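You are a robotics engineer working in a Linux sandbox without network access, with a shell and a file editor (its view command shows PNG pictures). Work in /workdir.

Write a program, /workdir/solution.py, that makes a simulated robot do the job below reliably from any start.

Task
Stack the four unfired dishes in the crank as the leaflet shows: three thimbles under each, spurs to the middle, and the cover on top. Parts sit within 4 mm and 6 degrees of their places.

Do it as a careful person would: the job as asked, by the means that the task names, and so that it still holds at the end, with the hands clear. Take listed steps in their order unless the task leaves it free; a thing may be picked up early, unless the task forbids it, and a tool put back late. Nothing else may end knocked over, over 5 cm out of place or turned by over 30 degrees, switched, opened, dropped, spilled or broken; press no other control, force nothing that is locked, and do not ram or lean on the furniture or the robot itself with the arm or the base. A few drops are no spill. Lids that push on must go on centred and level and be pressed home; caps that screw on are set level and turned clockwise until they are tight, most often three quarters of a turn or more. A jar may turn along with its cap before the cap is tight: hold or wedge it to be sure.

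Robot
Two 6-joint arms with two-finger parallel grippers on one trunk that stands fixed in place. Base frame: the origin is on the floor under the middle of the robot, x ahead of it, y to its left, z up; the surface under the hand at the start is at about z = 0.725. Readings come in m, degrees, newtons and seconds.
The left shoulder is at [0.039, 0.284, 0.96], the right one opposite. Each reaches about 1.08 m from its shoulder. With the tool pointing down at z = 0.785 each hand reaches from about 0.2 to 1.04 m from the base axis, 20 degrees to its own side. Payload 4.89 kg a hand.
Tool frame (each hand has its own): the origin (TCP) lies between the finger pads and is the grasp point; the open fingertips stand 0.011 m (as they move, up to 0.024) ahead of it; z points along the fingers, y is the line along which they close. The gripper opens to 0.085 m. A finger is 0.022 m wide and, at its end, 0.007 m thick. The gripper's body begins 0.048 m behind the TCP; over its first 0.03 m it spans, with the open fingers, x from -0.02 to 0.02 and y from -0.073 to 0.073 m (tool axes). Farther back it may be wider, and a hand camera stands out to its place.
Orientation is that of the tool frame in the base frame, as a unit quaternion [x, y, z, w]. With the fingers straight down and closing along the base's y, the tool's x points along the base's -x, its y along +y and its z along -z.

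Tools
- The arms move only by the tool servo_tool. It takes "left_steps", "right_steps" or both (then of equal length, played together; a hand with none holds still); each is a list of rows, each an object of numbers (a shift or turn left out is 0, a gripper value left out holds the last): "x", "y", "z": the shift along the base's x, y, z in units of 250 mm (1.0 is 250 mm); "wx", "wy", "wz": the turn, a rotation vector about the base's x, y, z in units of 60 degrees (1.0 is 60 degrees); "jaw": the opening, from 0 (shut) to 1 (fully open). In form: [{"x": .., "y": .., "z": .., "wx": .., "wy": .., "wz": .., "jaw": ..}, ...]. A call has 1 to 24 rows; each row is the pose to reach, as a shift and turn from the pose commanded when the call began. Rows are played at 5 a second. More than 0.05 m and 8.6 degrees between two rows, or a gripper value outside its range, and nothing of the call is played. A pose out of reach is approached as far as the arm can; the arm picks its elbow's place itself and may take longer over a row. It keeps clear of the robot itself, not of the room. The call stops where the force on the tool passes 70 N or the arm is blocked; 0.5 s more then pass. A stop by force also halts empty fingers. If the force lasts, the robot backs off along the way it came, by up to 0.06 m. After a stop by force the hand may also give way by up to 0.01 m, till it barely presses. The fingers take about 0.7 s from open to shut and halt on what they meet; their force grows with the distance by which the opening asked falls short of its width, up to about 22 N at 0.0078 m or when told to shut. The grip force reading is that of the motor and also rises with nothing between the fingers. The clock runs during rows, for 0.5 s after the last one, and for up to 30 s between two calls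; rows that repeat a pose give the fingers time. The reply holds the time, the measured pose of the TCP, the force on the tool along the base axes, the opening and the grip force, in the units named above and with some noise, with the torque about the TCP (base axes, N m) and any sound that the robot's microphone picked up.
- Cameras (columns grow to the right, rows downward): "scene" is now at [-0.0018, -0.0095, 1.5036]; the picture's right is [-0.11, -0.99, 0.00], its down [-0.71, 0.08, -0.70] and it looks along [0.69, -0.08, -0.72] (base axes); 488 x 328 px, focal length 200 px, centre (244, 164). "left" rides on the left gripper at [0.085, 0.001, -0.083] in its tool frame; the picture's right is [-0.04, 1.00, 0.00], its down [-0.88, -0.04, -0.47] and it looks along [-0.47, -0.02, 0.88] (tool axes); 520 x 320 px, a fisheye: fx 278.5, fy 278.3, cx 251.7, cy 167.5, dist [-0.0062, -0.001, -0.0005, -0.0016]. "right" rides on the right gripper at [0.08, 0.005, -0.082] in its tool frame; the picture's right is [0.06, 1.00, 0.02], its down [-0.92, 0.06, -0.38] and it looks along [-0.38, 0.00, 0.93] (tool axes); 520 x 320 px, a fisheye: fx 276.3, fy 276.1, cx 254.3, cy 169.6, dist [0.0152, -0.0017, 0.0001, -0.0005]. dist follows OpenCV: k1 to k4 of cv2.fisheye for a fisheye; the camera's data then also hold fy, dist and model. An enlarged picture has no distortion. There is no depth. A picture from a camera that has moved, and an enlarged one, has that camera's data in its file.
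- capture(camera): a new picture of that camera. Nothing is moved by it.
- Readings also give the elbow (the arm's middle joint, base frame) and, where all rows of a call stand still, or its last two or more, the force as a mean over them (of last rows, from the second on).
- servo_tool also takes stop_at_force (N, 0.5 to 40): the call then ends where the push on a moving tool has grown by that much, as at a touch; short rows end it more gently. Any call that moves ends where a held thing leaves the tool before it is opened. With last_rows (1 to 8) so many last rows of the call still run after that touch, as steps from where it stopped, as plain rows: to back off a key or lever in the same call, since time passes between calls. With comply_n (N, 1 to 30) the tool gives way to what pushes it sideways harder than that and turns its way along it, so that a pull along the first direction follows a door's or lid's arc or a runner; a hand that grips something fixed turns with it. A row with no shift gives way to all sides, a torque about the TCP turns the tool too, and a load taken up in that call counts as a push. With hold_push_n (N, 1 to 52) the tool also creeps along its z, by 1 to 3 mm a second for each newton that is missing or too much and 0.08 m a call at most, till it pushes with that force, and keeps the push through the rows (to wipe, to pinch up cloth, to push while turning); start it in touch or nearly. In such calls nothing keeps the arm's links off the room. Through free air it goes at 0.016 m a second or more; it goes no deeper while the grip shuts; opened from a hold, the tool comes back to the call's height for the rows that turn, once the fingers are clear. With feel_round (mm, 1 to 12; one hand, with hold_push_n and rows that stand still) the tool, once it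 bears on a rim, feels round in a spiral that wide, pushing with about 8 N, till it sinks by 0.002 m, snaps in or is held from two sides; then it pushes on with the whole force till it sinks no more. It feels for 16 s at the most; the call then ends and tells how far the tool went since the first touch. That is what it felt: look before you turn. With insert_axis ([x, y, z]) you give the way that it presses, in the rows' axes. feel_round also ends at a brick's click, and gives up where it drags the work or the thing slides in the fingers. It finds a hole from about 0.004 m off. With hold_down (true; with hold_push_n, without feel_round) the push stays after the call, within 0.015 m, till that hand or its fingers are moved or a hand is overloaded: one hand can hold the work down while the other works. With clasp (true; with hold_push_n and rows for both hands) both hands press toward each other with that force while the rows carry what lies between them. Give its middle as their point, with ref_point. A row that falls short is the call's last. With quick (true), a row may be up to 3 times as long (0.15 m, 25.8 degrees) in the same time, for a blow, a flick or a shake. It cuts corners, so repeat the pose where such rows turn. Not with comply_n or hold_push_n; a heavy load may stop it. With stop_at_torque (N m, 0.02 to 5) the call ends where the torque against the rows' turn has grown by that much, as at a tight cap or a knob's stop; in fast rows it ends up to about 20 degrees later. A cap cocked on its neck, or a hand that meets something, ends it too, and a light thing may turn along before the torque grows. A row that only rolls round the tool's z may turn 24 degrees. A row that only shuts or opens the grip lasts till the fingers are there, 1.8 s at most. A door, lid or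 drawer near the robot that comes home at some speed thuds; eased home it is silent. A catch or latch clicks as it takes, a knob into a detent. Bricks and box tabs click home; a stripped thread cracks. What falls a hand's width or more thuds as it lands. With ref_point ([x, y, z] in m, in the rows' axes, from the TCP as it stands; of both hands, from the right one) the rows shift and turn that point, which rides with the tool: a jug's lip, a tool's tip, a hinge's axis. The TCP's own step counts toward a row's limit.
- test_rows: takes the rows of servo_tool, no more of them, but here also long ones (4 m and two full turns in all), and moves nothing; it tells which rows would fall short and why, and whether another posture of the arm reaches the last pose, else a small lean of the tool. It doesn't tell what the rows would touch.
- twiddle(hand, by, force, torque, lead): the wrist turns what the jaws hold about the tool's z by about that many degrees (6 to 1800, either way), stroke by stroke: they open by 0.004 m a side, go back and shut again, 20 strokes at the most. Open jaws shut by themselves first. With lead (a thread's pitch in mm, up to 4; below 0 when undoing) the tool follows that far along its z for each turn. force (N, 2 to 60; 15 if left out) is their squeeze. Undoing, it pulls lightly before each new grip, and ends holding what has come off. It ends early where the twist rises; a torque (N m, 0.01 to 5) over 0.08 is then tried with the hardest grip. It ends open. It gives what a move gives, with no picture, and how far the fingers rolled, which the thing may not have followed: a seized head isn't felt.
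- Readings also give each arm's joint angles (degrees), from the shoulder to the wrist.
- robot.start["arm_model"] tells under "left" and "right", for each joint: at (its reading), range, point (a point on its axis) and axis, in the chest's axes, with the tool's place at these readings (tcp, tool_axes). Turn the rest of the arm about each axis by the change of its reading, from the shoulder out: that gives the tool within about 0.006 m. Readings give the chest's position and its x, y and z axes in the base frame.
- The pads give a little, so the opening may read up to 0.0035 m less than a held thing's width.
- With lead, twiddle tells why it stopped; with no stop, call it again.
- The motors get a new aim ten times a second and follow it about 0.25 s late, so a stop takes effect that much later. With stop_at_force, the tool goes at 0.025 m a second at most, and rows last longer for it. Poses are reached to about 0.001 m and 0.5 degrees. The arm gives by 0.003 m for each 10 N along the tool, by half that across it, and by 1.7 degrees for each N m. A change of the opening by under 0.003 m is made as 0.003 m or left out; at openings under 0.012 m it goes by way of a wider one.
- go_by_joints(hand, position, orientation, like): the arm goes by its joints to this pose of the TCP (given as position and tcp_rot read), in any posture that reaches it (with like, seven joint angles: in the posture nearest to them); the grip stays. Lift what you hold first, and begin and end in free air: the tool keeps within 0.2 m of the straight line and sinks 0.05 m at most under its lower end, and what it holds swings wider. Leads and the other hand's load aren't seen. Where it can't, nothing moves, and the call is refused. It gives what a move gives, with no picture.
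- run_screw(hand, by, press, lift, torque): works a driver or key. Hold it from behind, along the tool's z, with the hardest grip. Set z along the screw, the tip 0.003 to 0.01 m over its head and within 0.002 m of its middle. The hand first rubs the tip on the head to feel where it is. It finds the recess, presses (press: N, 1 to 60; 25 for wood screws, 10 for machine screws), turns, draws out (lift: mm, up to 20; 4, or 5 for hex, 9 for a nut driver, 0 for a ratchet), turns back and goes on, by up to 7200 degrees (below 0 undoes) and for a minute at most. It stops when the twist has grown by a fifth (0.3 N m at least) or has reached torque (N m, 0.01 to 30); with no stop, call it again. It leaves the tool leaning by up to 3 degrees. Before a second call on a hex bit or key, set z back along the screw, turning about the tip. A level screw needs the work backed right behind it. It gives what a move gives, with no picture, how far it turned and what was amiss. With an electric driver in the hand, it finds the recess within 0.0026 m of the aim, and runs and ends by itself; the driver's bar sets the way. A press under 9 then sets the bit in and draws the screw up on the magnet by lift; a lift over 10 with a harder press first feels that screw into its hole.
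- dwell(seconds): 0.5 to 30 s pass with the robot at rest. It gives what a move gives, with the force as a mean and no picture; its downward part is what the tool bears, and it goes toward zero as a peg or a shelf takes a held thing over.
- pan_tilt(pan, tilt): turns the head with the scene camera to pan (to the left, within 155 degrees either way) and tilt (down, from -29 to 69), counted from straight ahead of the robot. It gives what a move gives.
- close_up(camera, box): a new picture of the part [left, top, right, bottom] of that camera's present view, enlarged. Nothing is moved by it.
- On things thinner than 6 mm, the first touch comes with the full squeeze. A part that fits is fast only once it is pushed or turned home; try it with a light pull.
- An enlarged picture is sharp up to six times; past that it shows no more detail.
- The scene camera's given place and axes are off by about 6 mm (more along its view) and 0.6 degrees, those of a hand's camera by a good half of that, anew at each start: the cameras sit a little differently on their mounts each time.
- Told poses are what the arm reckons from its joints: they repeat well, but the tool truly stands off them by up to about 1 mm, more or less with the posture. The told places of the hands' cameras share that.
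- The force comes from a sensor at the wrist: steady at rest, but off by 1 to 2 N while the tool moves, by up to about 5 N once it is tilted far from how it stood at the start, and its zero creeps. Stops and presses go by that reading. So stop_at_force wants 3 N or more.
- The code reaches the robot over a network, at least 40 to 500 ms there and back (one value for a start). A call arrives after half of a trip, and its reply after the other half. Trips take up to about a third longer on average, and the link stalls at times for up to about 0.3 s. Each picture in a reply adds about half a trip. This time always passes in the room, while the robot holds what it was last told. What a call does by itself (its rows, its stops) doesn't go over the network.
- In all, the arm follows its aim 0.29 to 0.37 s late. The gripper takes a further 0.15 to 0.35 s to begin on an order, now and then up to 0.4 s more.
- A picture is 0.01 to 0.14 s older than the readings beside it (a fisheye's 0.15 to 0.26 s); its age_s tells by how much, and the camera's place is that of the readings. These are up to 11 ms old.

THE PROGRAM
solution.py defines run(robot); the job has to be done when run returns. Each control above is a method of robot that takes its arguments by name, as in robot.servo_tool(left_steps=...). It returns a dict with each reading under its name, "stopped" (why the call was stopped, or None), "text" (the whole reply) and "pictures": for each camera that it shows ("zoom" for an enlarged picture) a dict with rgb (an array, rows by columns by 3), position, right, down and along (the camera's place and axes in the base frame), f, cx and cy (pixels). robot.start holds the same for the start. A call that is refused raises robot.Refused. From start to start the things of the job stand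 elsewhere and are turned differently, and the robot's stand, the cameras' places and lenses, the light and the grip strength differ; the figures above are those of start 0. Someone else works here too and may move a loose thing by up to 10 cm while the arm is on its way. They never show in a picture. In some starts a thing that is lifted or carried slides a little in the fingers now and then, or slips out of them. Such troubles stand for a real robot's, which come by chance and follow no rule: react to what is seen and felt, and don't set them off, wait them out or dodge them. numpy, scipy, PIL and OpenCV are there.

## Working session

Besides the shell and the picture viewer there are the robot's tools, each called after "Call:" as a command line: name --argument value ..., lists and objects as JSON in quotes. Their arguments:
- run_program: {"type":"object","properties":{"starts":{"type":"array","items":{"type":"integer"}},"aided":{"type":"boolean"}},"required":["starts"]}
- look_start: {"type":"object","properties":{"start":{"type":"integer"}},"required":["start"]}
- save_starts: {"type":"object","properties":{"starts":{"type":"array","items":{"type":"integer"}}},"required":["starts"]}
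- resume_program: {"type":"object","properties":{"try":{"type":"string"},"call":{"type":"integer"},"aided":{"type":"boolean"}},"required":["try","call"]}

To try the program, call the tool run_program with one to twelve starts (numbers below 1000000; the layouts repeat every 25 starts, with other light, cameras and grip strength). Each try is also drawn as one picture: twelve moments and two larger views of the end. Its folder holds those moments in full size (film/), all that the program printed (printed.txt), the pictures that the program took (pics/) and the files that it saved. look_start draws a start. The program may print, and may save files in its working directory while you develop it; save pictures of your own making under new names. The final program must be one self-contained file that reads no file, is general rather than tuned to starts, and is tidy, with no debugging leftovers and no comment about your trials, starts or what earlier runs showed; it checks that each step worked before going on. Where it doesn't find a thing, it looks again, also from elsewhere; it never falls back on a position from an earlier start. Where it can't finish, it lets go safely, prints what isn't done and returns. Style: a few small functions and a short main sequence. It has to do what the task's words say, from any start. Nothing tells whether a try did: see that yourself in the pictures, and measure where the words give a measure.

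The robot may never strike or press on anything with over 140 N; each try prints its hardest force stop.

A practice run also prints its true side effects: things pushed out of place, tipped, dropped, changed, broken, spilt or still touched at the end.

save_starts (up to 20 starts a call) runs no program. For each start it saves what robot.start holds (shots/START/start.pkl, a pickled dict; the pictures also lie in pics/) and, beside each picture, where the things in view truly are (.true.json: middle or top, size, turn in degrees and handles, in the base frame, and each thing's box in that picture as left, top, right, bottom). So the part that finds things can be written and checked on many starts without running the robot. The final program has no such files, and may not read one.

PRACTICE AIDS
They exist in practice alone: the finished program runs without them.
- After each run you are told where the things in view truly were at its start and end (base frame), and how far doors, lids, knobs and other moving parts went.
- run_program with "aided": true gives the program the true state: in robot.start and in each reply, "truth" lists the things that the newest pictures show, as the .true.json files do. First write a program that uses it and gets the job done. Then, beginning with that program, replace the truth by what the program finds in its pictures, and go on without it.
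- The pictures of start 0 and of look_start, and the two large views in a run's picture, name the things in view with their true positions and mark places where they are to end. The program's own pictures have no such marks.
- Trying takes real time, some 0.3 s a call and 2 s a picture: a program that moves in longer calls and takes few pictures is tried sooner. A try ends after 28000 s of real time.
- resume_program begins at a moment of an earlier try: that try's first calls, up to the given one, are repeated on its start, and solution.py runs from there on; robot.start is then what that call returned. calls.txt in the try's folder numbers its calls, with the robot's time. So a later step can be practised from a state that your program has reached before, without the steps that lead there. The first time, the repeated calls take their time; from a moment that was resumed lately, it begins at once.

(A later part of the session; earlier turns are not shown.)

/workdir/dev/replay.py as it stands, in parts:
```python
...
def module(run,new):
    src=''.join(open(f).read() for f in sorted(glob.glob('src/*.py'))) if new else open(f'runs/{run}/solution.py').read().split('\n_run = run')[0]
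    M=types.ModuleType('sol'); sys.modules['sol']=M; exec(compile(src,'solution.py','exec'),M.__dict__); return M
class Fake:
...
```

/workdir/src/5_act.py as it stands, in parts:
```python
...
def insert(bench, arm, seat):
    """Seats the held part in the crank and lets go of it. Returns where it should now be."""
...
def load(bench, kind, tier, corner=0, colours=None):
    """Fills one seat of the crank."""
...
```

```bash
cd /workdir; cat src/5_act.py; cat dev/rec.py dev/inject.py dev/sum.sh
```

```text
# ---------------------------------------------------------------- choosing grips

def grip_opening(part):
    return (part.kind.width * part.size + 12) * MM


def grip_costs(bench, arm, part, poses, grips):
    """How awkward each grip (columns) is with the part at each pose (rows); inf where it won't do."""
    tools = (np.array(poses)[:, None] @ grips).reshape(-1, 4, 4)
    reach, turn = np.minimum(arm.posture(tools)[:2], arm.posture(frame(z=0.05) @ tools)[:2])
    usable = (reach > 0.01) & (reach < 0.6) & (turn > 7) & (lean_of(tools) > -38)
    usable &= arm.sign * arm.bearing(tools[:, :3, 3]) > -42
    gap = np.zeros(len(tools))
    gap[usable] = bench.clearance(arm, tools[usable], grip_opening(part), part)
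    slant = abs(lean_of(tools) - 25) / 15 + 10 * abs(tools[:, 2, 1])
    cost = 0.02 / gap.clip(MM, 0.02) + 0.05 / reach.clip(MM, 0.06) + slant
    return np.where(gap > 2.5 * MM, cost, np.inf).reshape(len(poses), -1) + 300 * (grips @ PADS)[:, 2, 3]


def alike(kind, pose):
    return [pose @ frame(heading=turn) for turn in range(0, 360, kind.period)]


def free_spots(bench, part):
    """Poses on the bench, among the parts but clear of them, where this one can be set down."""
    others = np.vstack([p.bulk() for p in [bench.base, *bench.loose] if p is not part])
    spots = np.array(list(itertools.product(np.arange(0.5, 0.9, 0.02), np.arange(-0.5, 0.5, 0.02))))
    spots = spots[(spots @ bench.area[:, :2].T + bench.area[:, 2]).max(1) < 0.03 - part.radius / 2]
    room = (norm(spots[:, None] - others[:, :2], axis=2) - others[:, 3]).min(1) - part.radius
    stretch = np.max([norm(spots - arm.root[:2], axis=1) for arm in bench.arms], 0)
    chosen = []
    for k in np.argsort(stretch - 5 * room.clip(0, 0.04)):
        if room[k] > 0.012 and len(chosen) < 6 and all(norm(spots[k] - spot) > 0.09 for spot in chosen):
            chosen.append(spots[k])
    ways = [frame(heading=turn) for turn in range(0, 360, 30)] + (stances(THIMBLE, True)[::3] if part.fallen else [])
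    return [frame(*spot, bench.height) @ way for spot in chosen for way in ways]


@dataclass
class Carry:
    cost: float
    part: Part
    arm: Arm
    grip: np.ndarray
    goal: np.ndarray
    final: bool


def best_carry(bench, part, goals, later=0, final=False):
    """The least awkward way to bring the part to one of the goals, each with its later cost."""
    carries, grips = [], part.grips()
    for arm in bench.arms:
        cost = grip_costs(bench, arm, part, [part.pose], grips)
        if cost.min() < np.inf:
            swing = abs(arm.twist(np.array(goals)[:, None] @ grips) - arm.twist(part.pose @ grips))
            cost = cost + grip_costs(bench, arm, part, goals, grips) + swing / 150 + np.reshape(later, (-1, 1))
        goal, grip = np.unravel_index(cost.argmin(), cost.shape)
        carries.append(Carry(cost.min(), part, arm, grips[grip], goals[goal], final))
    return min(carries, key=lambda carry: carry.cost)


def plan(bench, parts, seat):
    """The next carry: one of the parts to the seat, or else to a spot where it can be gripped anew."""
    seats = alike(parts[0].kind, seat)
    carries = [best_carry(bench, part, seats, final=True) for part in parts if not part.fallen]
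    for part in parts:
        spots = free_spots(bench, part) if all(carry.cost == np.inf for carry in carries) else []
        if spots and part.fallen:
            carries.append(best_carry(bench, part, spots, [100 * (1 - spot[2, 2]) for spot in spots]))
        elif spots:
            costs = np.hstack([grip_costs(bench, arm, part, spots + seats, part.grips()) for arm in bench.arms])
            onward = (costs[:len(spots)] + costs[len(spots):].min(0)).min(1)
            carries.append(best_carry(bench, part, spots, onward.clip(0, 100)))
    return min((carry for carry in carries if carry.cost < np.inf), key=lambda carry: carry.cost, default=None)


def choose(bench, parts, seat):
    """Plans for what can least wait: parts in the crank, tumbled ones, those that the stack will hide."""
    others = [q for q in bench.loose if q not in parts]
    tumbled = [p for p in parts if p.fallen or any(apart(p.pose, q.pose) < 0.05 for q in others)]
    behind = [p for p in parts if p.pose[0, 3] > bench.base.pose[0, 3] - 0.03]
    astray = bench.in_crank(parts)
    for group in [astray] if astray else [tumbled, behind, parts]:
        carry = group and plan(bench, group, seat)
        if carry:
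            return carry
    raise Mishap("the next part is not to be seen, or no hand can get at it")


# ---------------------------------------------------------------- handling

def gripping(arm, part):
    return abs(arm.opening / MM - part.kind.width * part.size) < 3.5


def pick(bench, carry):
    arm, part = carry.arm, carry.part
    park(bench, but=arm)
    travel(bench, arm, frame(z=0.04) @ part.pose @ carry.grip, grip_opening(part))
    pose = sight(bench, arm, part, 0.004, FREE)
    if pose is None:
        raise Mishap(f"the {part.kind.name} is not where it was")
    part.pose, tool = pose, pose @ carry.grip
    if arm.descend(tool, [0], stop_at_force=5):
        raise Mishap(f"something is in the way of the fingers at the {part.kind.name}")
    arm.jaws(0)
    arm.held, arm.hold, arm.origin = part, inv(arm.pose) @ pose, pose
    if not gripping(arm, part):
        raise Mishap(f"the fingers did not close on the {part.kind.name}")
    arm.move(frame(z=0.05) @ tool, pace=0.012)


def check_hold(bench, arm):
    """Measures how the part lies in the fingers. Returns whether that has changed."""
    part = arm.held
    pads = arm.pose @ PADS
    slid = [frame(z=-drop * MM) @ pads @ frame(lean=swing) @ inv(pads) @ part.pose
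            for drop in range(0, 16, 3) for swing in range(-16, 17, 2)]
    slack = np.diag([3, 1, 3, 1, 5, 1]) @ np.kron(np.eye(2), pads[:3, :3].T)
    pose = sight(bench, arm, part, 0.008, slack, slid) if gripping(arm, part) else None
    if pose is None:
        raise Mishap(f"the {part.kind.name} has slipped")
    shift, turn = difference(pose, part.pose)
    part.pose, arm.hold = pose, inv(arm.pose) @ pose
    return norm(shift) > MM or norm(turn) > 1.5


def lower(arm, goal, spare=0.5 * MM):
    """Lowers the held part gently to goal. Returns how far above it the part was stopped."""
    tool = goal @ inv(arm.hold)
    arm.descend(tool, [-spare], 1.5 * MM, stop_at_force=5)
    return arm.pose[2, 3] - tool[2, 3]


def let_go(arm):
    part = arm.held
    arm.jaws(grip_opening(part))
    arm.held = None
    arm.move(*arm.drawn_in([frame(z=0.05) @ arm.pose]), pace=0.012)


def set_down(bench, arm, goal):
    travel(bench, arm, frame(z=0.02) @ goal @ inv(arm.hold))
    check_hold(bench, arm)
    arm.move(frame(z=0.006) @ goal @ inv(arm.hold))
    lower(arm, goal, 2 * MM)
    let_go(arm)


def bearers(bench, kind, seat):
    """The parts that are to carry the one at this seat."""
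    thimbles = [part for part in bench.stacked if part.kind is THIMBLE]
    if kind is not THIMBLE:
        return thimbles[-3:]
    return [bench.base, *(part for part in thimbles if apart(part.pose, seat) < 0.02)][-1:]


def take_aim(bench, arm, seat):
    """The seat, corrected by where the camera now sees the pegs. None if it sees none."""
    pegs, errors = [], []
    for part in bearers(bench, arm.held.kind, seat):
        spot = seat[:3, 3] if part is bench.base else part.point(z=TIER)
        around = spot, 0.05 if part is bench.base else 0.03
        pose = sight(bench, arm, part, 0.005, np.diag([3, 3, 0.3, 0, 0, 0.3]), around=around)
        pegs.append(spot)
        if pose is not None:
            errors.append(moved(pose @ inv(part.pose), [spot])[0] - spot)
    return nudged(seat, (np.mean(pegs, 0) + np.mean(errors, 0) - seat[:3, 3]) * [1, 1, 0]) if errors else None


def insert(bench, arm, seat):
    """Seats the held part in the crank and lets go of it. Returns where it should now be."""
    part = arm.held
    pegs = part.kind.sink * part.size * MM
    back, over = -unit((seat @ inv(arm.hold))[:2, 0]), frame(z=pegs + 0.016)
    for aside in (0.045, 0.055, 0.07, 0.09):
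        travel(bench, arm, frame(*aside * back) @ over @ seat @ inv(arm.hold))
        if check_hold(bench, arm) and grip_costs(bench, arm, part, [seat], [inv(arm.hold)]).min() == np.inf:
            raise Mishap(f"the {part.kind.name} has slid too far in the fingers")
        goal = take_aim(bench, arm, seat)
        if goal is not None:
            arm.move(over @ goal @ inv(arm.hold), pace=0.012)
            arm.descend(goal @ inv(arm.hold), [pegs + 0.009, pegs + 0.003], 0.003)
            if not check_hold(bench, arm) and lower(arm, goal) < 4 * MM:
                let_go(arm)
                return goal
            arm.move(over @ goal @ inv(arm.hold), pace=0.005)
    raise Mishap(f"the {part.kind.name} does not go home")


def inspect(bench, arm, part, seat):
    """Looks at the top tier with the hand clear, and counts the part as stacked if it sits right."""
    middle = np.r_[bench.base.pose[:2, 3], part.point()[2]]
    look_down(bench, middle, 0.22, arm, arm.pose)
    pose = sight(bench, arm, part, 0.008, FREE, all_turns(part.kind, part.pose))
    if pose is None:
        raise Mishap(f"the {part.kind.name} is not in its seat")
    part.pose = pose
    shift, turn = difference(pose, seat)
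    if norm(shift[:2]) > 3 * MM or shift[2] > 5.5 * MM or norm(turn[:2 if part.kind is DISH else 3]) > 4:
        return False
    bench.loose.remove(part)
    bench.stacked.append(part)
    if part.kind is not COVER and len(bench.stacked) % 4 in (0, 3):
        for thimble in bearers(bench, DISH, seat):
            pose = sight(bench, arm, thimble, 0.005, RESTING)
            thimble.pose = thimble.pose if pose is None else pose
    return True


def try_load(bench, parts, seat):
    """One carry toward filling the seat with one of the parts. Returns whether it is filled."""
    carry = choose(bench, parts, seat)
    if not look_at(bench, carry.part, carry.arm, carry.part.pose @ carry.grip):
        bench.loose.remove(carry.part)
        raise Mishap(f"the {carry.part.kind.name} is not where it was")
    exact = choose(bench, [carry.part], seat)
    pick(bench, exact)
    if not exact.final:
        set_down(bench, exact.arm, exact.goal)
        return False
    return inspect(bench, exact.arm, exact.part, insert(bench, exact.arm, exact.goal))


def stand_clear(bench):
    """Puts back what a hand still holds, and takes both hands away."""
    for arm in bench.arms:
        if arm.held and arm.opening < 2 * MM:
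            bench.loose.remove(arm.held)
            arm.held = None
        if arm.held:
            if apart(arm.held.pose, arm.origin) > 5 * MM:
                travel(bench, arm, frame(z=0.05) @ arm.origin @ inv(arm.hold))
            lower(arm, arm.origin)
            let_go(arm)
        while bench.clearance(arm, arm.pose[None], arm.opening)[0] < 0.015 and arm.pose[2, 3] < bench.height + 0.25:
            arm.move(*arm.drawn_in([frame(z=0.03) @ arm.pose]), pace=0.01)
    park(bench)


def wanted(bench, kind, colours):
    """The loose parts that may go in next. colours are those of the dishes that are yet to be stacked."""
    parts = [part for part in bench.loose if part.kind is kind]
    if kind is not DISH or not parts:
        return parts
    pairs = linear_sum_assignment(norm(colours[:, None] - [part.colour for part in parts], axis=2) ** 2)
    return [parts[k] for turn, k in zip(*pairs) if turn == 0]


def recover(bench):
    """Takes the hands away and finds out where everything now is."""
    stand_clear(bench)
    if not bench.stacked:
        find_base(bench)
    floor = bench.seat(THIMBLE, len(bench.stacked) // 4)[2, 3]
    search(bench, *bench.base.pose[:2, 3], [floor + z * MM for z in (-15, SPUR_TOP, TIER)] + [bench.height])
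    survey(bench)


def load(bench, kind, tier, corner=0, colours=None):
    """Fills one seat of the crank."""
    upset = False
    for _ in range(10):
        try:
            if upset:
                recover(bench)
            if try_load(bench, wanted(bench, kind, colours), bench.seat(kind, tier, corner)):
                return
            upset = False
        except (Mishap, bench.robot.Refused) as trouble:
            print(f"{trouble}; looking again")
            upset = True
    raise Mishap(f"a {kind.name} could not be stacked")


def finish(bench):
    for _ in range(3):
        try:
            return stand_clear(bench)
        except (Mishap, bench.robot.Refused) as trouble:
            print(f"the hands are not clear: {trouble}")


def run(robot):
    bench = Bench(robot)
    try:
        colours = look_over(bench)
        for tier in range(DISH.count):
            for corner in range(3):
                load(bench, THIMBLE, tier, corner)
            load(bench, DISH, tier, colours=colours[tier:])
        load(bench, COVER, DISH.count)
    except (Mishap, robot.Refused) as trouble:
        done = [part.kind for part in bench.stacked]
        print(f"Not done, {trouble}. Left to stack:", {k.name: k.count - done.count(k) for k in LOOSE_KINDS})
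    finish(bench)


_run = run
def run(robot):
    import pickle
    log = []
    rng = np.random.default_rng(); st = dict(at=None, n=0)
    def servo(**kw):
        key = 'left_steps' if 'left_steps' in kw else 'right_steps'; rows = kw[key]
        if rows[0].get('jaw') == 0:
            st['at'] = None
            if st['n'] < 8 and rng.random() < globals().get('INJECT', 0): st['at'] = int(rng.integers(2, 18))
        elif rows[0].get('jaw') or 'stop_at_force' in kw: st['at'] = None
        elif st['at'] is not None:
            k = st['at']; st['at'] -= len(rows)
            if st['at'] < 0:
                st['at'] = None; st['n'] += 1
                rows = [dict(r) for r in rows[:k + 4]]; rows[k]['jaw'] = 0.5
                robot.servo_tool(**{key: rows}); r = dict(robot.servo_tool(**{key: [{'jaw': 0}] * 4}))
                r['stopped'] = 'test drop'; r['text'] += '\nTEST DROP'
                return r
        return robot.servo_tool(**kw)
    def strip(r):
        r = dict(r); r['pictures'] = {k: {a: b for a, b in v.items() if a != 'rgb'} for k, v in r.get('pictures', {}).items()}
        return r
    class Rec:
        start, Refused = robot.start, robot.Refused
        def __getattr__(self, name):
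            def call(**kw):
                try: r = (servo if name == 'servo_tool' else getattr(robot, name))(**kw)
                except robot.Refused as e:
                    log.append((name, kw, str(e))); raise
                log.append((name, kw, strip(r)))
                return r
            return call
    try: _run(Rec())
    except Exception as e:
        import traceback
        print('EXC', repr(e), [f'{f.name}:{f.lineno}' for f in traceback.extract_tb(e.__traceback__)][1:])
    finally: pickle.dump((robot.start, log), open('log.pkl', 'wb'))

INJECT = 0.45
#!/bin/sh
# sum.sh RUN... : replay and summarise
cd /workdir
echo "$@" | tr ' ' '\n' | xargs -P2 -I{} sh -c 'test -s v/log/{}.txt || python3 dev/replay.py {} -v > v/log/{}.txt 2>&1'
for r in "$@"; do echo "--- $r"; python3 - $r <<'P'
import sys,re
o='';low={}
for l in open(f'v/log/{sys.argv[1]}.txt'):
    w=l.split()
    if l.startswith('=='): o+=f" |{w[1]} {w[2][2:]}{w[3][0]}{w[4][0]}{'' if w[8]=='True' else '*'} {float(w[10]):.0f}/{w[12]}"
    elif l.startswith('  lower'): o+=' '+w[1]
    elif l.startswith(('!!','END','size','calib','Trace')): o+='\n'+l.strip()+'\n' if l[0] in '!ET' else l.strip()+' '
    elif ' survey ' in l: o+=f"{w[0]} survey n={len(w)-4} {' '.join(w[-3:])}\n"
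    elif re.match(r'#\d+ \w+ \w+ [lr] s=',l):
        s=float(w[4][2:])
        if 0<s<0.56: o+=f' [{w[0]} {w[1]} {s}]'
print(o)
P
done
```

```bash
cd /workdir; cat dev/replay.py; cat dev/tr.py dev/case.py dev/state.py; tail -30 v/log/022_start6.txt | cut -c1-200
```

```text
"""replay.py RUN [-n: use present src] [-v] ; saves overlays of every locate in v/ov/"""
import sys,pickle,glob,os,types,time,shutil,numpy as np,cv2
from PIL import Image
np.set_printoptions(precision=1,suppress=True,linewidth=220)
class End(BaseException): pass
def module(run,new):
    src=''.join(open(f).read() for f in sorted(glob.glob('src/*.py'))) if new else open(f'runs/{run}/solution.py').read().split('\n_run = run')[0]
    M=types.ModuleType('sol'); sys.modules['sol']=M; exec(compile(src,'solution.py','exec'),M.__dict__); return M
class Fake:
    class Refused(Exception): pass
    def __init__(s,run,verbose=False):
        s.start,s.log=pickle.load(open(f'runs/{run}/log.pkl','rb')); s.i=0; s.cases=[]; s.verbose=verbose; s.truth=s.start.get('truth')
        fs=[f for f in sorted(glob.glob(f'runs/{run}/pics/*.png'),key=lambda f:int(os.path.basename(f).split('_')[0])) if not os.path.basename(f).startswith('000')]
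        s.files={}
        for i,(n,k,r) in enumerate(s.log):
            if isinstance(r,dict):
                for c in r['pictures']: s.files[i,c]=fs.pop(0)
    def reply(s,i):
        r=dict(s.log[i][2]); r['pictures']={c:dict(v,rgb=np.array(Image.open(s.files[i,c]).convert('RGB'))) for c,v in r['pictures'].items()}
        return r
    def __getattr__(s,name):
        def call(**kw):
            if s.i>=len(s.log): raise End('log ends')
            n,k,r=s.log[s.i]; s.i+=1
            if n!=name: raise End(f'diverged at {s.i}: {n} vs {name}')
            if isinstance(r,str): print('  REFUSED',r); raise s.Refused(r)
            r=s.reply(s.i-1)
            if r.get('truth'): s.truth=r['truth']
            if n=='servo_tool':
                h='left' if 'left_steps' in k else 'right'
                extra=[l for l in r['text'].split('\n') if not l.startswith(('time_s','left_','right_','chest','head','left joints','right joints'))]
                if s.verbose or extra: print(f'  #{s.i} t={r["time_s"]} {h[0]}',np.array(r[h+'_position'])*1000,'F',r[h+'_force'],'w',r[h+'_gripper_width'],' '.join(extra).replace('the force on the tool changed by as much as was asked','TOUCH').replace("; the commanded pose now lies on the row's line, as far along as the tool got",'')[:200])
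            return r
        return call
def draw(M,pic,shape,pose,hide=(),im=None,col=(255,0,255)):
    im=np.ascontiguousarray(pic.rgb.clip(0,255).astype(np.uint8)) if im is None else im
    for u,v in pic.project(M.outline(pic,shape,pose,hide)[0]): cv2.circle(im,(int(u*16),int(v*16)),10,col,-1,cv2.LINE_AA,4)
    return im
def yaw(p): return round(float(np.degrees(np.arctan2(p[1,0],p[0,0]))),1)
def trace(M,R,out):
    shutil.rmtree(out,ignore_errors=True); os.makedirs(out); last={}
    loc=M.locate
    def locate(pic,shape,guesses,span,slack,hide=()):
        p,s=loc(pic,shape,guesses,span,slack,hide); f=sys._getframe(1); guess=f.f_locals["part"].pose if "part" in f.f_locals else guesses[len(guesses)//2]; who=f.f_code.co_name
        if who in('sight','read_leaflet'):
            if who=='sight':
                g=f.f_back
                while g.f_code.co_name.startswith('<'): g=g.f_back
                who=g.f_code.co_name+' '+f.f_locals['part'].kind.name+' '+f.f_locals['arm'].side[0]
                R.cases.append(dict(call=R.i,who=g.f_code.co_name,kind=f.f_locals['part'].kind.name,size=f.f_locals['part'].size,file=R.files[R.i-1,'zoom'],cam=(pic.position,pic.axes,pic.f,(pic.matrix@pic.axes[2])[:2]),args=(shape,guesses,span,slack,hide),pose=p,score=s,truth=R.truth,prior=guess,tool=f.f_locals['arm'].pose))
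            d,t=M.difference(p,guess)
            print(f'#{R.i} {who} s={s:.2f}',p[:3,3]*1000,yaw(p),'d',d*1000,t)
            Image.fromarray(draw(M,pic,shape,p,hide)).save(f'{out}/{R.i}.png',compress_level=1)
        else: last[id(p)]=s; last['pic']=pic; last.setdefault('keep',[]).append(p)
        return p,s
    M.locate=locate
    def wrap(name,after,owner=M):
        if not hasattr(owner,name): return
        fn=getattr(owner,name)
        def w(*a,**k):
            r=fn(*a,**k); after(r,*a,**k); return r
        setattr(owner,name,w)
    def sv(r,b,*a,**k):
        ps=[p for p in [b.base,*b.loose] if p]; im=None
        print(f'#{R.i} survey',r,' '.join(f'{p.kind.name[0]}{p.score:.2f}' for p in ps))
        P=lambda p:(p.kind.name,p.pose,p.size,p.score,p.colour)
        pickle.dump(dict(h=b.height,size=b.size,se=b.scene_error,base=P(b.base),leaflet=b.leaflet,area=b.area,loose=[P(p) for p in b.loose],stacked=[P(p) for p in b.stacked],eyes=[a.eye_error for a in b.arms]),open(f'{out}/state{R.i}.pkl','wb'))
        for p in ps: im=draw(M,last['pic'],p.shape,p.pose,im=im)
        if im is not None: Image.fromarray(im).save(f'{out}/survey{R.i}.png',compress_level=1)
    wrap('survey',sv)
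    wrap('calibrate',lambda r,a:R.i<3 and print('calib',a.calibrated,a.eye_error*1000),M.Arm)
    wrap('find_base',lambda r,b:print('size %.4f height %.4f'%(b.size,b.height)))
    wrap('look_over',lambda r,b:print('order',(r*100).round().tolist()))
    pk=M.pick
    def pick(b,c,*a,**k):
        t=c.part.pose@c.grip
        print(f'== #{R.i} n={len(b.stacked)} {c.part.kind.name} {c.arm.side} cost {c.cost:.1f} final {c.final} rel {yaw(c.grip)} lean {np.degrees(np.arcsin(t[2,0])):.0f} head {yaw(t)}->{yaw(c.goal@c.grip)} goal',c.goal[:3,3]*1000,yaw(c.goal))
        return pk(b,c,*a,**k)
    M.pick=pick
    wrap('lower',lambda r,a,*x,**k:print(f'  lower {r*1000:.1f} F',a.reply[a.side+'_force'],'w',a.opening))
    init=M.Mishap.__init__
    M.Mishap.__init__=lambda s,*a:(print(f'!! #{R.i} MISHAP',*a),init(s,*a))[1]
if __name__=='__main__':
    run=sys.argv[1]; M=module(run,'-n' in sys.argv); R=Fake(run,'-v' in sys.argv); trace(M,R,'v/ov/'+run)
    try: M.run(R)
    except (End,M.Mishap,R.Refused) as e: print('END',e)
    if '-n' not in sys.argv: pickle.dump(R.cases,open(f'v/cases/{run}.pkl','wb'))
"""tr.py RUN CALL... : loose/tilted things by the truth, and the believed state"""
import sys,pickle,os,numpy as np
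s,l=pickle.load(open(f'/workdir/runs/{sys.argv[1]}/log.pkl','rb'))
for c in map(int,sys.argv[2:]):
    T=l[c-1][2]['truth']; b=np.array(s['truth'][0]['centre'][:2])
    print(c,'true',*[f"{t['name'].split()[1][0]}({t['centre'][0]*1000:.0f} {t['centre'][1]*1000:.0f} {t['centre'][2]*1000:.0f})/{t['tilt']}" for t in T[1:] if np.linalg.norm(t['centre'][:2]-b)>0.075 or t['tilt']>3])
    for f in (f'/workdir/v/ov/{sys.argv[1]}/state{c}.pkl',f'/workdir/runs/{sys.argv[1]}/state{c}.pkl'):
        if os.path.exists(f):
            print('  mine',*['%s(%.0f %.0f %.0f)/%.0f %.2f'%(k[0],*(p@[0,0,0.02 if k[0]=='t' else 0.01,1])[:3]*1000,np.degrees(np.arccos(min(1,p[2,2]))),sc) for k,p,_,sc,_ in pickle.load(open(f,'rb'))['loose']]); break
import sys,pickle
sys.path.insert(0,'dev')
from replay import *
M=module(None,True)
tiles=[]
for c in pickle.load(open(f'v/cases/{sys.argv[1]}.pkl','rb')):
    if str(c['call']) in sys.argv[2:]:
        pic=M.Picture(np.array(Image.open(c['file']).convert('RGB')),*c['cam'])
        sh,g,span,slack,hide=c['args']
        for p,s in M.match(pic,sh,g,span,hide,keep=6):
            q,t=M.fit(pic,sh,p,slack,hide); print(c['call'],'%.2f'%s,p[:3,3]*1000,yaw(p),'-> %.2f'%t,q[:3,3]*1000,yaw(q))
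        p,s=M.locate(pic,*c['args'])
        tiles.append(np.vstack([cv2.resize(pic.rgb,(480,480)),cv2.resize(draw(M,pic,sh,p,hide),(480,480))]))
Image.fromarray(np.hstack(tiles)).save('v/d.png')
"""state.py RUN CALL : pickles the bench as it is after the first survey that ends at or after CALL"""
import sys,pickle
sys.path.insert(0,'dev')
from replay import *
def dump(b):
    P=lambda p:(p.kind.name,p.pose,p.size,p.score,p.colour)
    return dict(h=b.height,size=b.size,se=b.scene_error,base=P(b.base),leaflet=b.leaflet,area=b.area,loose=[P(p) for p in b.loose],stacked=[P(p) for p in b.stacked],eyes=[a.eye_error for a in b.arms])
def restore(M,robot,d):
    b=M.Bench(robot); K={k.name:k for k in (M.BASE,M.COVER,M.DISH,M.THIMBLE)}; P=lambda t:M.Part(K[t[0]],*t[1:])
    b.height,b.size,b.scene_error,b.base,b.leaflet=d['h'],d['size'],d['se'],P(d['base']),d['leaflet']
    b.loose,b.stacked=[P(t) for t in d['loose']],[P(t) for t in d['stacked']]
    b.area=d['area'] if d['area'] is not None else M.ConvexHull([p.point()[:2] for p in [b.base,*b.loose]]).equations
    for a,e in zip(b.arms,d['eyes']): a.eye_error=e; a.eye=a.eye+e; a.calibrated=True
    return b
if __name__=='__main__':
    run,call=sys.argv[1],int(sys.argv[2]); M=module(run,False); R=Fake(run); sv=M.survey
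    def survey(b):
        sv(b)
        if R.i>=call: pickle.dump(dump(b),open(f'v/cases/{run}_state.pkl','wb')); print('saved at',R.i); raise End()
    M.survey=survey
    try: M.run(R)
    except End: pass
== #140 n=2 thimble right cost 17.5 final True rel -146.2 lean 25 head -105.7->-121.3 goal [ 759.3 -204.3  727.7] 25.0
  #141 t=351.3 r [ 870.5 -595.5  789.7] F [-0.8, -1.1, 0.6] w 0.0359 
#142 pick thimble r s=0.75 [ 868.9 -601.5  714.4] 40.6 d [ 0.   0.3 -0.6] [-0.  -0.1  0.2]
  #143 t=354.5 r [ 870.4 -595.4  748.9] F [-0.8, -1.1, 0.7] w 0.0359 
  #144 t=356.7 r [ 870.4 -595.4  748.9] F [-0.8, -1.0, 1.0] w 0.0242 
  #145 t=361.4 r [ 870.3 -595.4  798.4] F [-1.1, -1.3, 0.3] w 0.0 TEST DROP
!! #145 MISHAP the right hand did not get there: test drop
the right hand did not get there: test drop; looking again
  #146 t=367.0 r [ 502.4 -652.9  980.7] F [0.2, 0.0, 1.0] w 0.0 
  #147 t=369.8 r [ 330.1 -680.5  979.4] F [0.4, 0.6, 0.8] w 0.0 
  #148 t=376.4 r [ 423.7 -576.5  980.7] F [-0.1, -0.9, 1.0] w 0.085 
  #149 t=381.9 r [ 521.8 -468.2  980.4] F [-0.2, -0.4, 0.8] w 0.085 
  #150 t=387.5 r [ 714.  -255.5  979.9] F [-0.7, 0.5, 0.8] w 0.085 
  #151 t=389.5 r [ 741.2 -225.9  980.4] F [-0.7, 0.9, 1.9] w 0.085 
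  #153 t=418.1 r [ 395.9 -607.5  980.3] F [-0.3, 0.0, 0.6] w 0.085 
  #154 t=420.3 r [ 330.  -679.4  980.3] F [0.2, 0.5, 0.8] w 0.085 
#170 survey None b0.74 d0.88 d0.85 d0.85 t0.81 d0.81 t0.76 t0.75 t0.74 t0.72 c0.71 t0.68 t0.66 t0.64 t0.62 t0.70
  #171 t=459.0 r [ 607.7 -636.6  980.4] F [-1.0, 0.5, 1.2] w 0.085 
  #172 t=463.6 r [ 871.  -605.6  802.5] F [0.5, 0.7, 1.3] w 0.085 
#173 look_at thimble r s=0.69 [ 861.5 -579.4  728.9] -36.7 d [ 2.4 -6.8  1.9] [-0.8 -2.3 -0.3]
== #173 n=2 thimble right cost 26.2 final False rel 0.0 lean -23 head 112.1->-90.0 goal [520.    0.  714.5] -90.0
  #174 t=473.8 r [ 849.7 -554.2  785.9] F [-0.7, -0.6, 1.1] w 0.0355 
#175 pick thimble r s=0.54 [ 862.  -581.   727.1] -48.0 d [ 0.5 -1.6 -1.9] [-0.5  0.4 -0.2]
  #176 t=477.1 r [ 851.3 -555.7  743.4] F [-1.9, -0.4, 1.7] w 0.0355 
  #177 t=479.2 r [ 851.3 -555.7  743.7] F [-1.5, -0.4, 2.2] w 0.0246 
  #178 t=484.2 r [ 850.4 -555.3  793.4] F [-1.1, -0.1, 0.2] w 0.0 TEST DROP
!! #178 MISHAP the right hand did not get there: test drop
the right hand did not get there: test drop; looking again
  #179 t=489.8 r [ 495.6 -640.4  980.4] F [0.0, 0.2, 0.8] w 0.0 
  #180 t=492.5 r [ 330.5 -680.3  980. ] F [-0.3, 0.4, 0.8]
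```

```bash
cd /workdir; tail -60 v/log/022_start7.txt | cut -c1-220; cat runs/022_start7/printed.txt | tail -30
```

```text
!! #1044 MISHAP the thimble is not where it was
the thimble is not where it was; looking again
  #1045 t=3346.2 l [477.3 484.7 979.6] F [1.5, -1.5, -0.2] w 0.0853 
  #1046 t=3349.4 l [330.1 680.2 980.4] F [0.7, -0.5, 0.0] w 0.0853 
  #1047 t=3355.0 r [ 614.4 -343.9 1083.3] F [1.0, 1.3, -0.5] w 0.0853 
  #1048 t=3359.1 r [ 837.   -83.3 1084.4] F [1.6, 1.1, -1.3] w 0.0853 
  #1050 t=3388.1 r [ 503.9 -474.7 1084.3] F [1.6, 1.2, -1.2] w 0.0853 
  #1051 t=3392.2 r [ 330.5 -680.   980.4] F [1.3, 1.2, -0.5] w 0.0853 
#1067 survey None b0.85 d0.88 c0.84 t0.57
  #1068 t=3430.0 l [721.4 332.8 980.3] F [0.1, 0.4, -1.1] w 0.0853 
  #1069 t=3434.1 l [963.8 118.6 935.2] F [-1.8, 2.8, -0.9] w 0.0853 
#1070 look_at thimble l s=0.21 [1021.5  144.3  869.1] 99.9 d [ 6.5 13.3  4.9] [   1.1    0.9 -140.2]
!! #1070 MISHAP the thimble is not where it was
the thimble is not where it was; looking again
  #1071 t=3446.6 l [590.8 448.5 979.9] F [0.2, 0.7, -0.9] w 0.0853 
  #1072 t=3450.7 l [329.7 679.9 980. ] F [0.7, -0.8, 0.1] w 0.0853 
  #1073 t=3456.2 r [ 614.4 -344.6 1084. ] F [1.3, 1.3, -1.0] w 0.0853 
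  #1074 t=3460.3 r [ 836.8  -83.6 1083.5] F [1.6, 1.2, -1.2] w 0.0853 
  #1076 t=3489.5 r [ 503.8 -474.5 1083.8] F [1.0, 1.6, -1.1] w 0.0853 
  #1077 t=3493.6 r [ 330.4 -679.8  980. ] F [1.1, 0.9, -0.1] w 0.0853 
  #1094 t=3531.5 r [ 667.5 -282.   995.4] F [1.1, 1.5, -1.4] w 0.0853 
  #1095 t=3535.4 r [875.8 -35.2 994.7] F [0.9, 0.8, -0.8] w 0.0853 
  #1097 t=3545.5 r [ 868.3 -316.4  995.8] F [1.3, 1.9, -1.2] w 0.0853 
  #1099 t=3557.4 r [ 433.1 -609.6  995.6] F [1.9, 1.5, -1.0] w 0.0853 
  #1100 t=3559.7 r [ 330.1 -680.7  980.2] F [1.5, 1.4, 0.1] w 0.0853 
  #1101 t=3565.3 l [444.2 610.8 996.8] F [0.3, -0.3, -0.5] w 0.0853 
  #1102 t=3570.8 l [568.1 535.3 996.4] F [0.2, -1.6, -0.1] w 0.0853 
  #1103 t=3576.3 l [807.6 389.7 996.7] F [-1.3, 0.4, 0.1] w 0.0853 
  #1104 t=3579.2 l [894.5 338.  997.1] F [-2.1, 1.2, 0.3] w 0.0853 
  #1106 t=3590.6 l [455.7 603.7 996.4] F [0.1, -0.5, -0.1] w 0.0853 
  #1107 t=3593.1 l [330.1 680.  980.6] F [0.2, -0.3, -0.1] w 0.0853 
  #1108 t=3598.6 r [ 533.6 -200.7  995. ] F [1.4, 1.3, -0.6] w 0.0853 
  #1109 t=3601.3 r [600.2 -42.2 995.4] F [2.4, 0.8, -1.5] w 0.0853 
  #1111 t=3610.9 r [ 588.1 -314.6  995.1] F [2.3, 1.9, -1.3] w 0.0853 
  #1113 t=3622.1 r [ 330.2 -680.5  980.5] F [1.0, 1.4, -0.4] w 0.0853 
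  #1114 t=3627.2 l [614.3 337.2 996.3] F [-1.6, 1.5, 0.3] w 0.0853 
#1115 survey None b0.85 d0.87 c0.83 t0.56
  #1116 t=3638.8 l [743.  215.2 996.1] F [0.0, -2.4, -0.2] w 0.0853 
  #1117 t=3642.3 l [786.8 174.3 812.1] F [1.1, -2.9, -0.7] w 0.0853 
#1118 look_at thimble l s=0.64 [768.2 178.6 745.8] -1.5 d [-1.1 -2.4  3.9] [-1.  -2.8 -1.2]
== #1118 n=14 thimble left cost 23.1 final False rel 0.0 lean -37 head -162.0->-150.0 goal [660.  220.  730.5] -150.0
  #1119 t=3655.0 l [738.9 170.5 799.6] F [-1.6, 2.9, -0.6] w 0.0351 
#1120 pick thimble l s=0.52 [770.1 179.  744.4] -28.0 d [ 1.9  0.4 -1.4] [-1.9  1.9 -0.2]
  #1121 t=3658.1 l [740.3 170.5 759. ] F [-1.3, 2.4, -0.1] w 0.0351 
  #1122 t=3660.2 l [740.2 170.5 759.3] F [-1.6, 2.8, 0.8] w 0.0239 
  #1123 t=3662.3 l [741.8 171.5 809.3] F [-1.9, 2.8, -1.4] w 0.0239 
  #1124 t=3666.6 l [674.5 227.2 781.1] F [1.7, -5.8, -1.9] w 0.0239 
#1125 check_hold thimble l s=0.00 [650.8 204.4 752.8] -150.0 d [ -9.2 -14.9   2. ] [-7.7 14.   0.1]
!! #1125 MISHAP the thimble has slipped
the thimble has slipped; looking again
!! #1125 MISHAP a thimble could not be stacked
Not done, a thimble could not be stacked. Left to stack: {'cover': 1, 'dish': 1, 'thimble': 1}
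  #1126 t=3672.2 l [740.3 170.7 809.3] F [-1.6, 2.4, -0.9] w 0.0239 
  #1127 t=3677.7 l [740.3 170.8 776.1] F [-1.6, 2.0, -0.6] w 0.0239 
  #1128 t=3681.2 l [740.4 170.8 759.3] F [-1.2, 2.7, 0.3] w 0.0239 
  lower 0.0 F [-1.2, 2.7, 0.3] w 0.0239
  #1129 t=3683.5 l [740.4 170.8 759.3] F [-1.3, 2.6, -0.3] w 0.0356 
  #1130 t=3685.6 l [740.4 170.8 809.1] F [-1.4, 2.4, -0.4] w 0.0356 
  #1131 t=3691.1 l [497.1 472.5 980.1] F [0.5, 0.0, -0.8] w 0.0356 
  #1132 t=3694.6 l [329.4 680.  980. ] F [0.6, -0.3, -0.2] w 0.0356 
the left hand did not get there: test drop; looking again
the left hand did not get there: test drop; looking again
the right hand did not get there: test drop; looking again
the left hand did not get there: test drop; looking again
the right hand did not get there: test drop; looking again
the right hand did not get there: test drop; looking again
the thimble is not where it was; looking again
the thimble is not where it was; looking again
the thimble is not where it was; looking again
the right hand did not get there: test drop; looking again
the right hand did not get there: test drop; looking again
the next part is not to be seen, or no hand can get at it; looking again
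the thimble is not where it was; looking again
the thimble is not where it was; looking again
the thimble is not where it was; looking again
the thimble is not where it was; looking again
the thimble is not where it was; looking again
the thimble is not where it was; looking again
the thimble is not where it was; looking again
the thimble is not where it was; looking again
the thimble has slipped; looking again
Not done, a thimble could not be stacked. Left to stack: {'cover': 1, 'dish': 1, 'thimble': 1}
```

```bash
cd /workdir; pkill -f dev/replay.py; python3 - <<'P'
from PIL import Image
ims=[Image.open(f'v/ov/022_start7/{n}.png').resize((480,480)) for n in (1118,1120,1125)]
o=Image.new('RGB',(1440,480))
for i,m in enumerate(ims): o.paste(m,(480*i,0))
o.save('v/d.png')
P
cat runs/022_start6/printed.txt | tail -30
```

```text
the thimble is not where it was; looking again
the right hand did not get there: test drop; looking again
the right hand did not get there: test drop; looking again
the right hand did not get there: test drop; looking again
the thimble is not where it was; looking again
the thimble is not where it was; looking again
the right hand did not get there: test drop; looking again
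the right hand did not get there: test drop; looking again
the thimble is not where it was; looking again
the thimble is not where it was; looking again
the thimble is not where it was; looking again
the thimble is not where it was; looking again
the thimble is not where it was; looking again
the thimble is not where it was; looking again
the thimble is not where it was; looking again
the thimble is not where it was; looking again
the thimble is not where it was; looking again
Not done, a thimble could not be stacked. Left to stack: {'cover': 1, 'dish': 3, 'thimble': 9}
```

View /workdir/v/d.png

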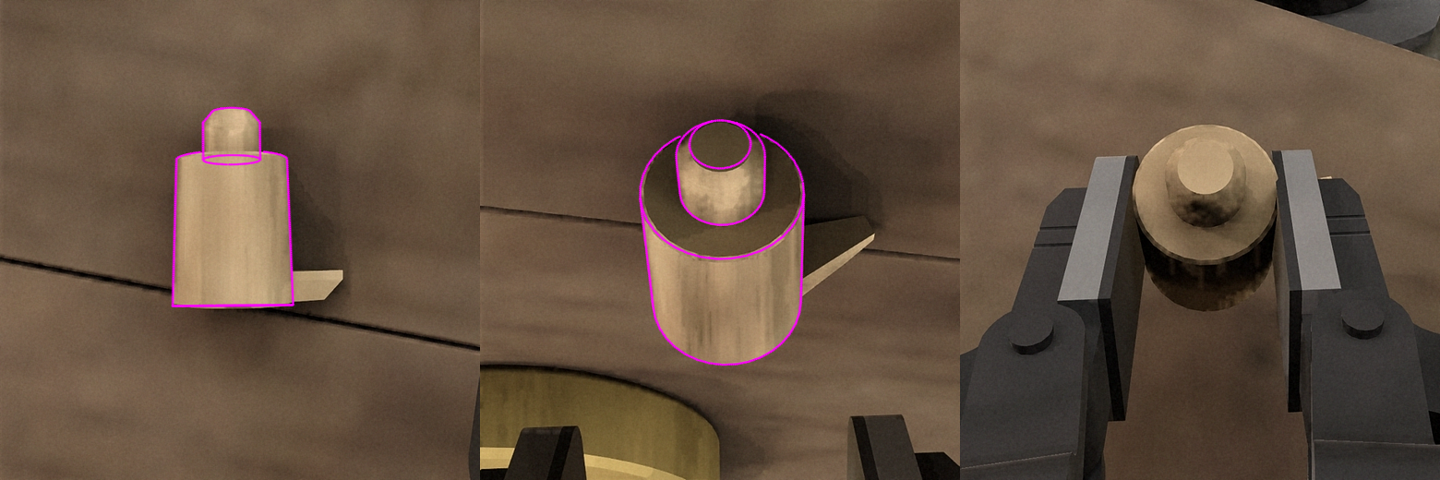

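```bash
cd /workdir; python3 - <<'P'
import sys,pickle
sys.path.insert(0,'dev')
from replay import *
M=module(None,True)
for c in pickle.load(open('v/cases/022_start7.pkl','rb')):
    if c['call']==1125:
        pos,axes=c['cam'][:2]
        print([ (round(((h-pos)@axes[2]).min(),3),round(((h-pos)@axes[2]).max(),3)) for h in c['args'][4]])
R=Fake('022_start6')
print(len(R.log))
for i,(n,k,r) in enumerate(R.log):
    if i>len(R.log)-75 and not (n=='close_up' and k['camera']=='scene'):
        h='left' if 'left_steps' in k else 'right'
        print(i+1,n,k.get('camera'),np.round(k.get('box',[])), r.get('time_s'), h,r.get(h+'_position'), R.files.get((i,'zoom')))
P
python3 dev/tr.py 022_start6 $(python3 -c "
import pickle
s,l=pickle.load(open('runs/022_start6/log.pkl','rb'))
print([i+1 for i,(n,k,r) in enumerate(l) if n=='capture'][-1])")
```

```text
[(np.float64(0.09), np.float64(0.137)), (np.float64(0.092), np.float64(0.138)), (np.float64(0.032), np.float64(0.105)), (np.float64(0.035), np.float64(0.107)), (np.float64(0.01), np.float64(0.024)), (np.float64(0.016), np.float64(0.054)), (np.float64(0.045), np.float64(0.053)), (np.float64(0.062), np.float64(0.075)), (np.float64(0.067), np.float64(0.105)), (np.float64(0.081), np.float64(0.089)), (np.float64(0.035), np.float64(0.049)), (np.float64(0.04), np.float64(0.078)), (np.float64(0.064), np.float64(0.069)), (np.float64(0.029), np.float64(0.071)), (np.float64(0.026), np.float64(0.089)), (np.float64(-0.016), np.float64(-0.003)), (np.float64(-0.011), np.float64(0.027)), (np.float64(0.018), np.float64(0.026)), (np.float64(0.035), np.float64(0.048)), (np.float64(0.04), np.float64(0.078)), (np.float64(0.054), np.float64(0.062)), (np.float64(0.008), np.float64(0.022)), (np.float64(0.014), np.float64(0.052)), (np.float64(0.037),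 np.float64(0.042)), (np.float64(0.002), np.float64(0.044)), (np.float64(-0.001), np.float64(0.061)), (np.float64(-0.042), np.float64(-0.029)), (np.float64(-0.037), np.float64(0.001)), (np.float64(-0.008), np.float64(-0.0)), (np.float64(0.008), np.float64(0.022)), (np.float64(0.014), np.float64(0.052)), (np.float64(0.028), np.float64(0.036))]
589
516 close_up right [187.  93. 335. 241.] None right None runs/022_start6/pics/558_zoom.png
517 servo_tool None [] 1498.0 right [0.663, -0.3075, 0.785] None
518 close_up right [191. 130. 317. 256.] None right None runs/022_start6/pics/560_zoom.png
519 servo_tool None [] 1503.8 right [0.413, -0.5875, 0.9804] None
520 servo_tool None [] 1506.1 right [0.3306, -0.6795, 0.9797] None
521 capture scene [] None right None None
537 servo_tool None [] 1545.5 right [0.617, -0.3484, 0.8914] None
538 servo_tool None [] 1547.3 right [0.6164, -0.3483, 0.8025] None
539 close_up right [187.  92. 335. 240.] None right None runs/022_start6/pics/581_zoom.png
540 servo_tool None [] 1557.5 right [0.6637, -0.3083, 0.7847] None
541 close_up right [191. 130. 317. 257.] None right None runs/022_start6/pics/583_zoom.png
542 servo_tool None [] 1563.3 right [0.4131, -0.5864, 0.98] None
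543 servo_tool None [] 1565.7 right [0.3303, -0.68, 0.9798] None
544 capture scene [] None right None None
560 servo_tool None [] 1605.0 right [0.6161, -0.3485, 0.8916] None
561 servo_tool None [] 1606.8 right [0.6166, -0.3484, 0.8025] None
562 close_up right [187.  92. 335. 240.] None right None runs/022_start6/pics/604_zoom.png
563 servo_tool None [] 1617.0 right [0.6637, -0.3074, 0.785] None
564 close_up right [190. 131. 315. 257.] None right None runs/022_start6/pics/606_zoom.png
565 servo_tool None [] 1622.7 right [0.4259, -0.5735, 0.9798] None
566 servo_tool None [] 1625.3 right [0.3301, -0.6797, 0.9801] None
567 capture scene [] None right None None
583 servo_tool None [] 1664.6 right [0.6155, -0.3482, 0.8917] None
584 servo_tool None [] 1666.3 right [0.616, -0.347, 0.8027] None
585 close_up right [187.  93. 335. 241.] None right None runs/022_start6/pics/627_zoom.png
586 servo_tool None [] 1676.2 right [0.6639, -0.3078, 0.7845] None
587 close_up right [193. 130. 319. 256.] None right None runs/022_start6/pics/629_zoom.png
588 servo_tool None [] 1682.0 right [0.4248, -0.5734, 0.9801] None
589 servo_tool None [] 1684.6 right [0.3304, -0.6802, 0.9802] None
567 true t(579 -74 736)/0 t(671 -471 736)/0 t(676 -98 736)/0 t(838 -534 730)/74 t(664 -318 725)/92 d(705 79 726)/0 t(671 214 736)/0 t(577 -553 736)/0 d(842 241 726)/0 t(772 -3 736)/0 t(630 -513 736)/0
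```

```bash
cd /workdir; python3 - <<'P'
from PIL import Image
ims=[Image.open(f'runs/022_start6/pics/{n}_zoom.png').resize((480,480)) for n in (627,629,606)]
o=Image.new('RGB',(1440,480))
for i,m in enumerate(ims): o.paste(m,(480*i,0))
o.save('v/d.png')
P
```

```text
(no output)
```

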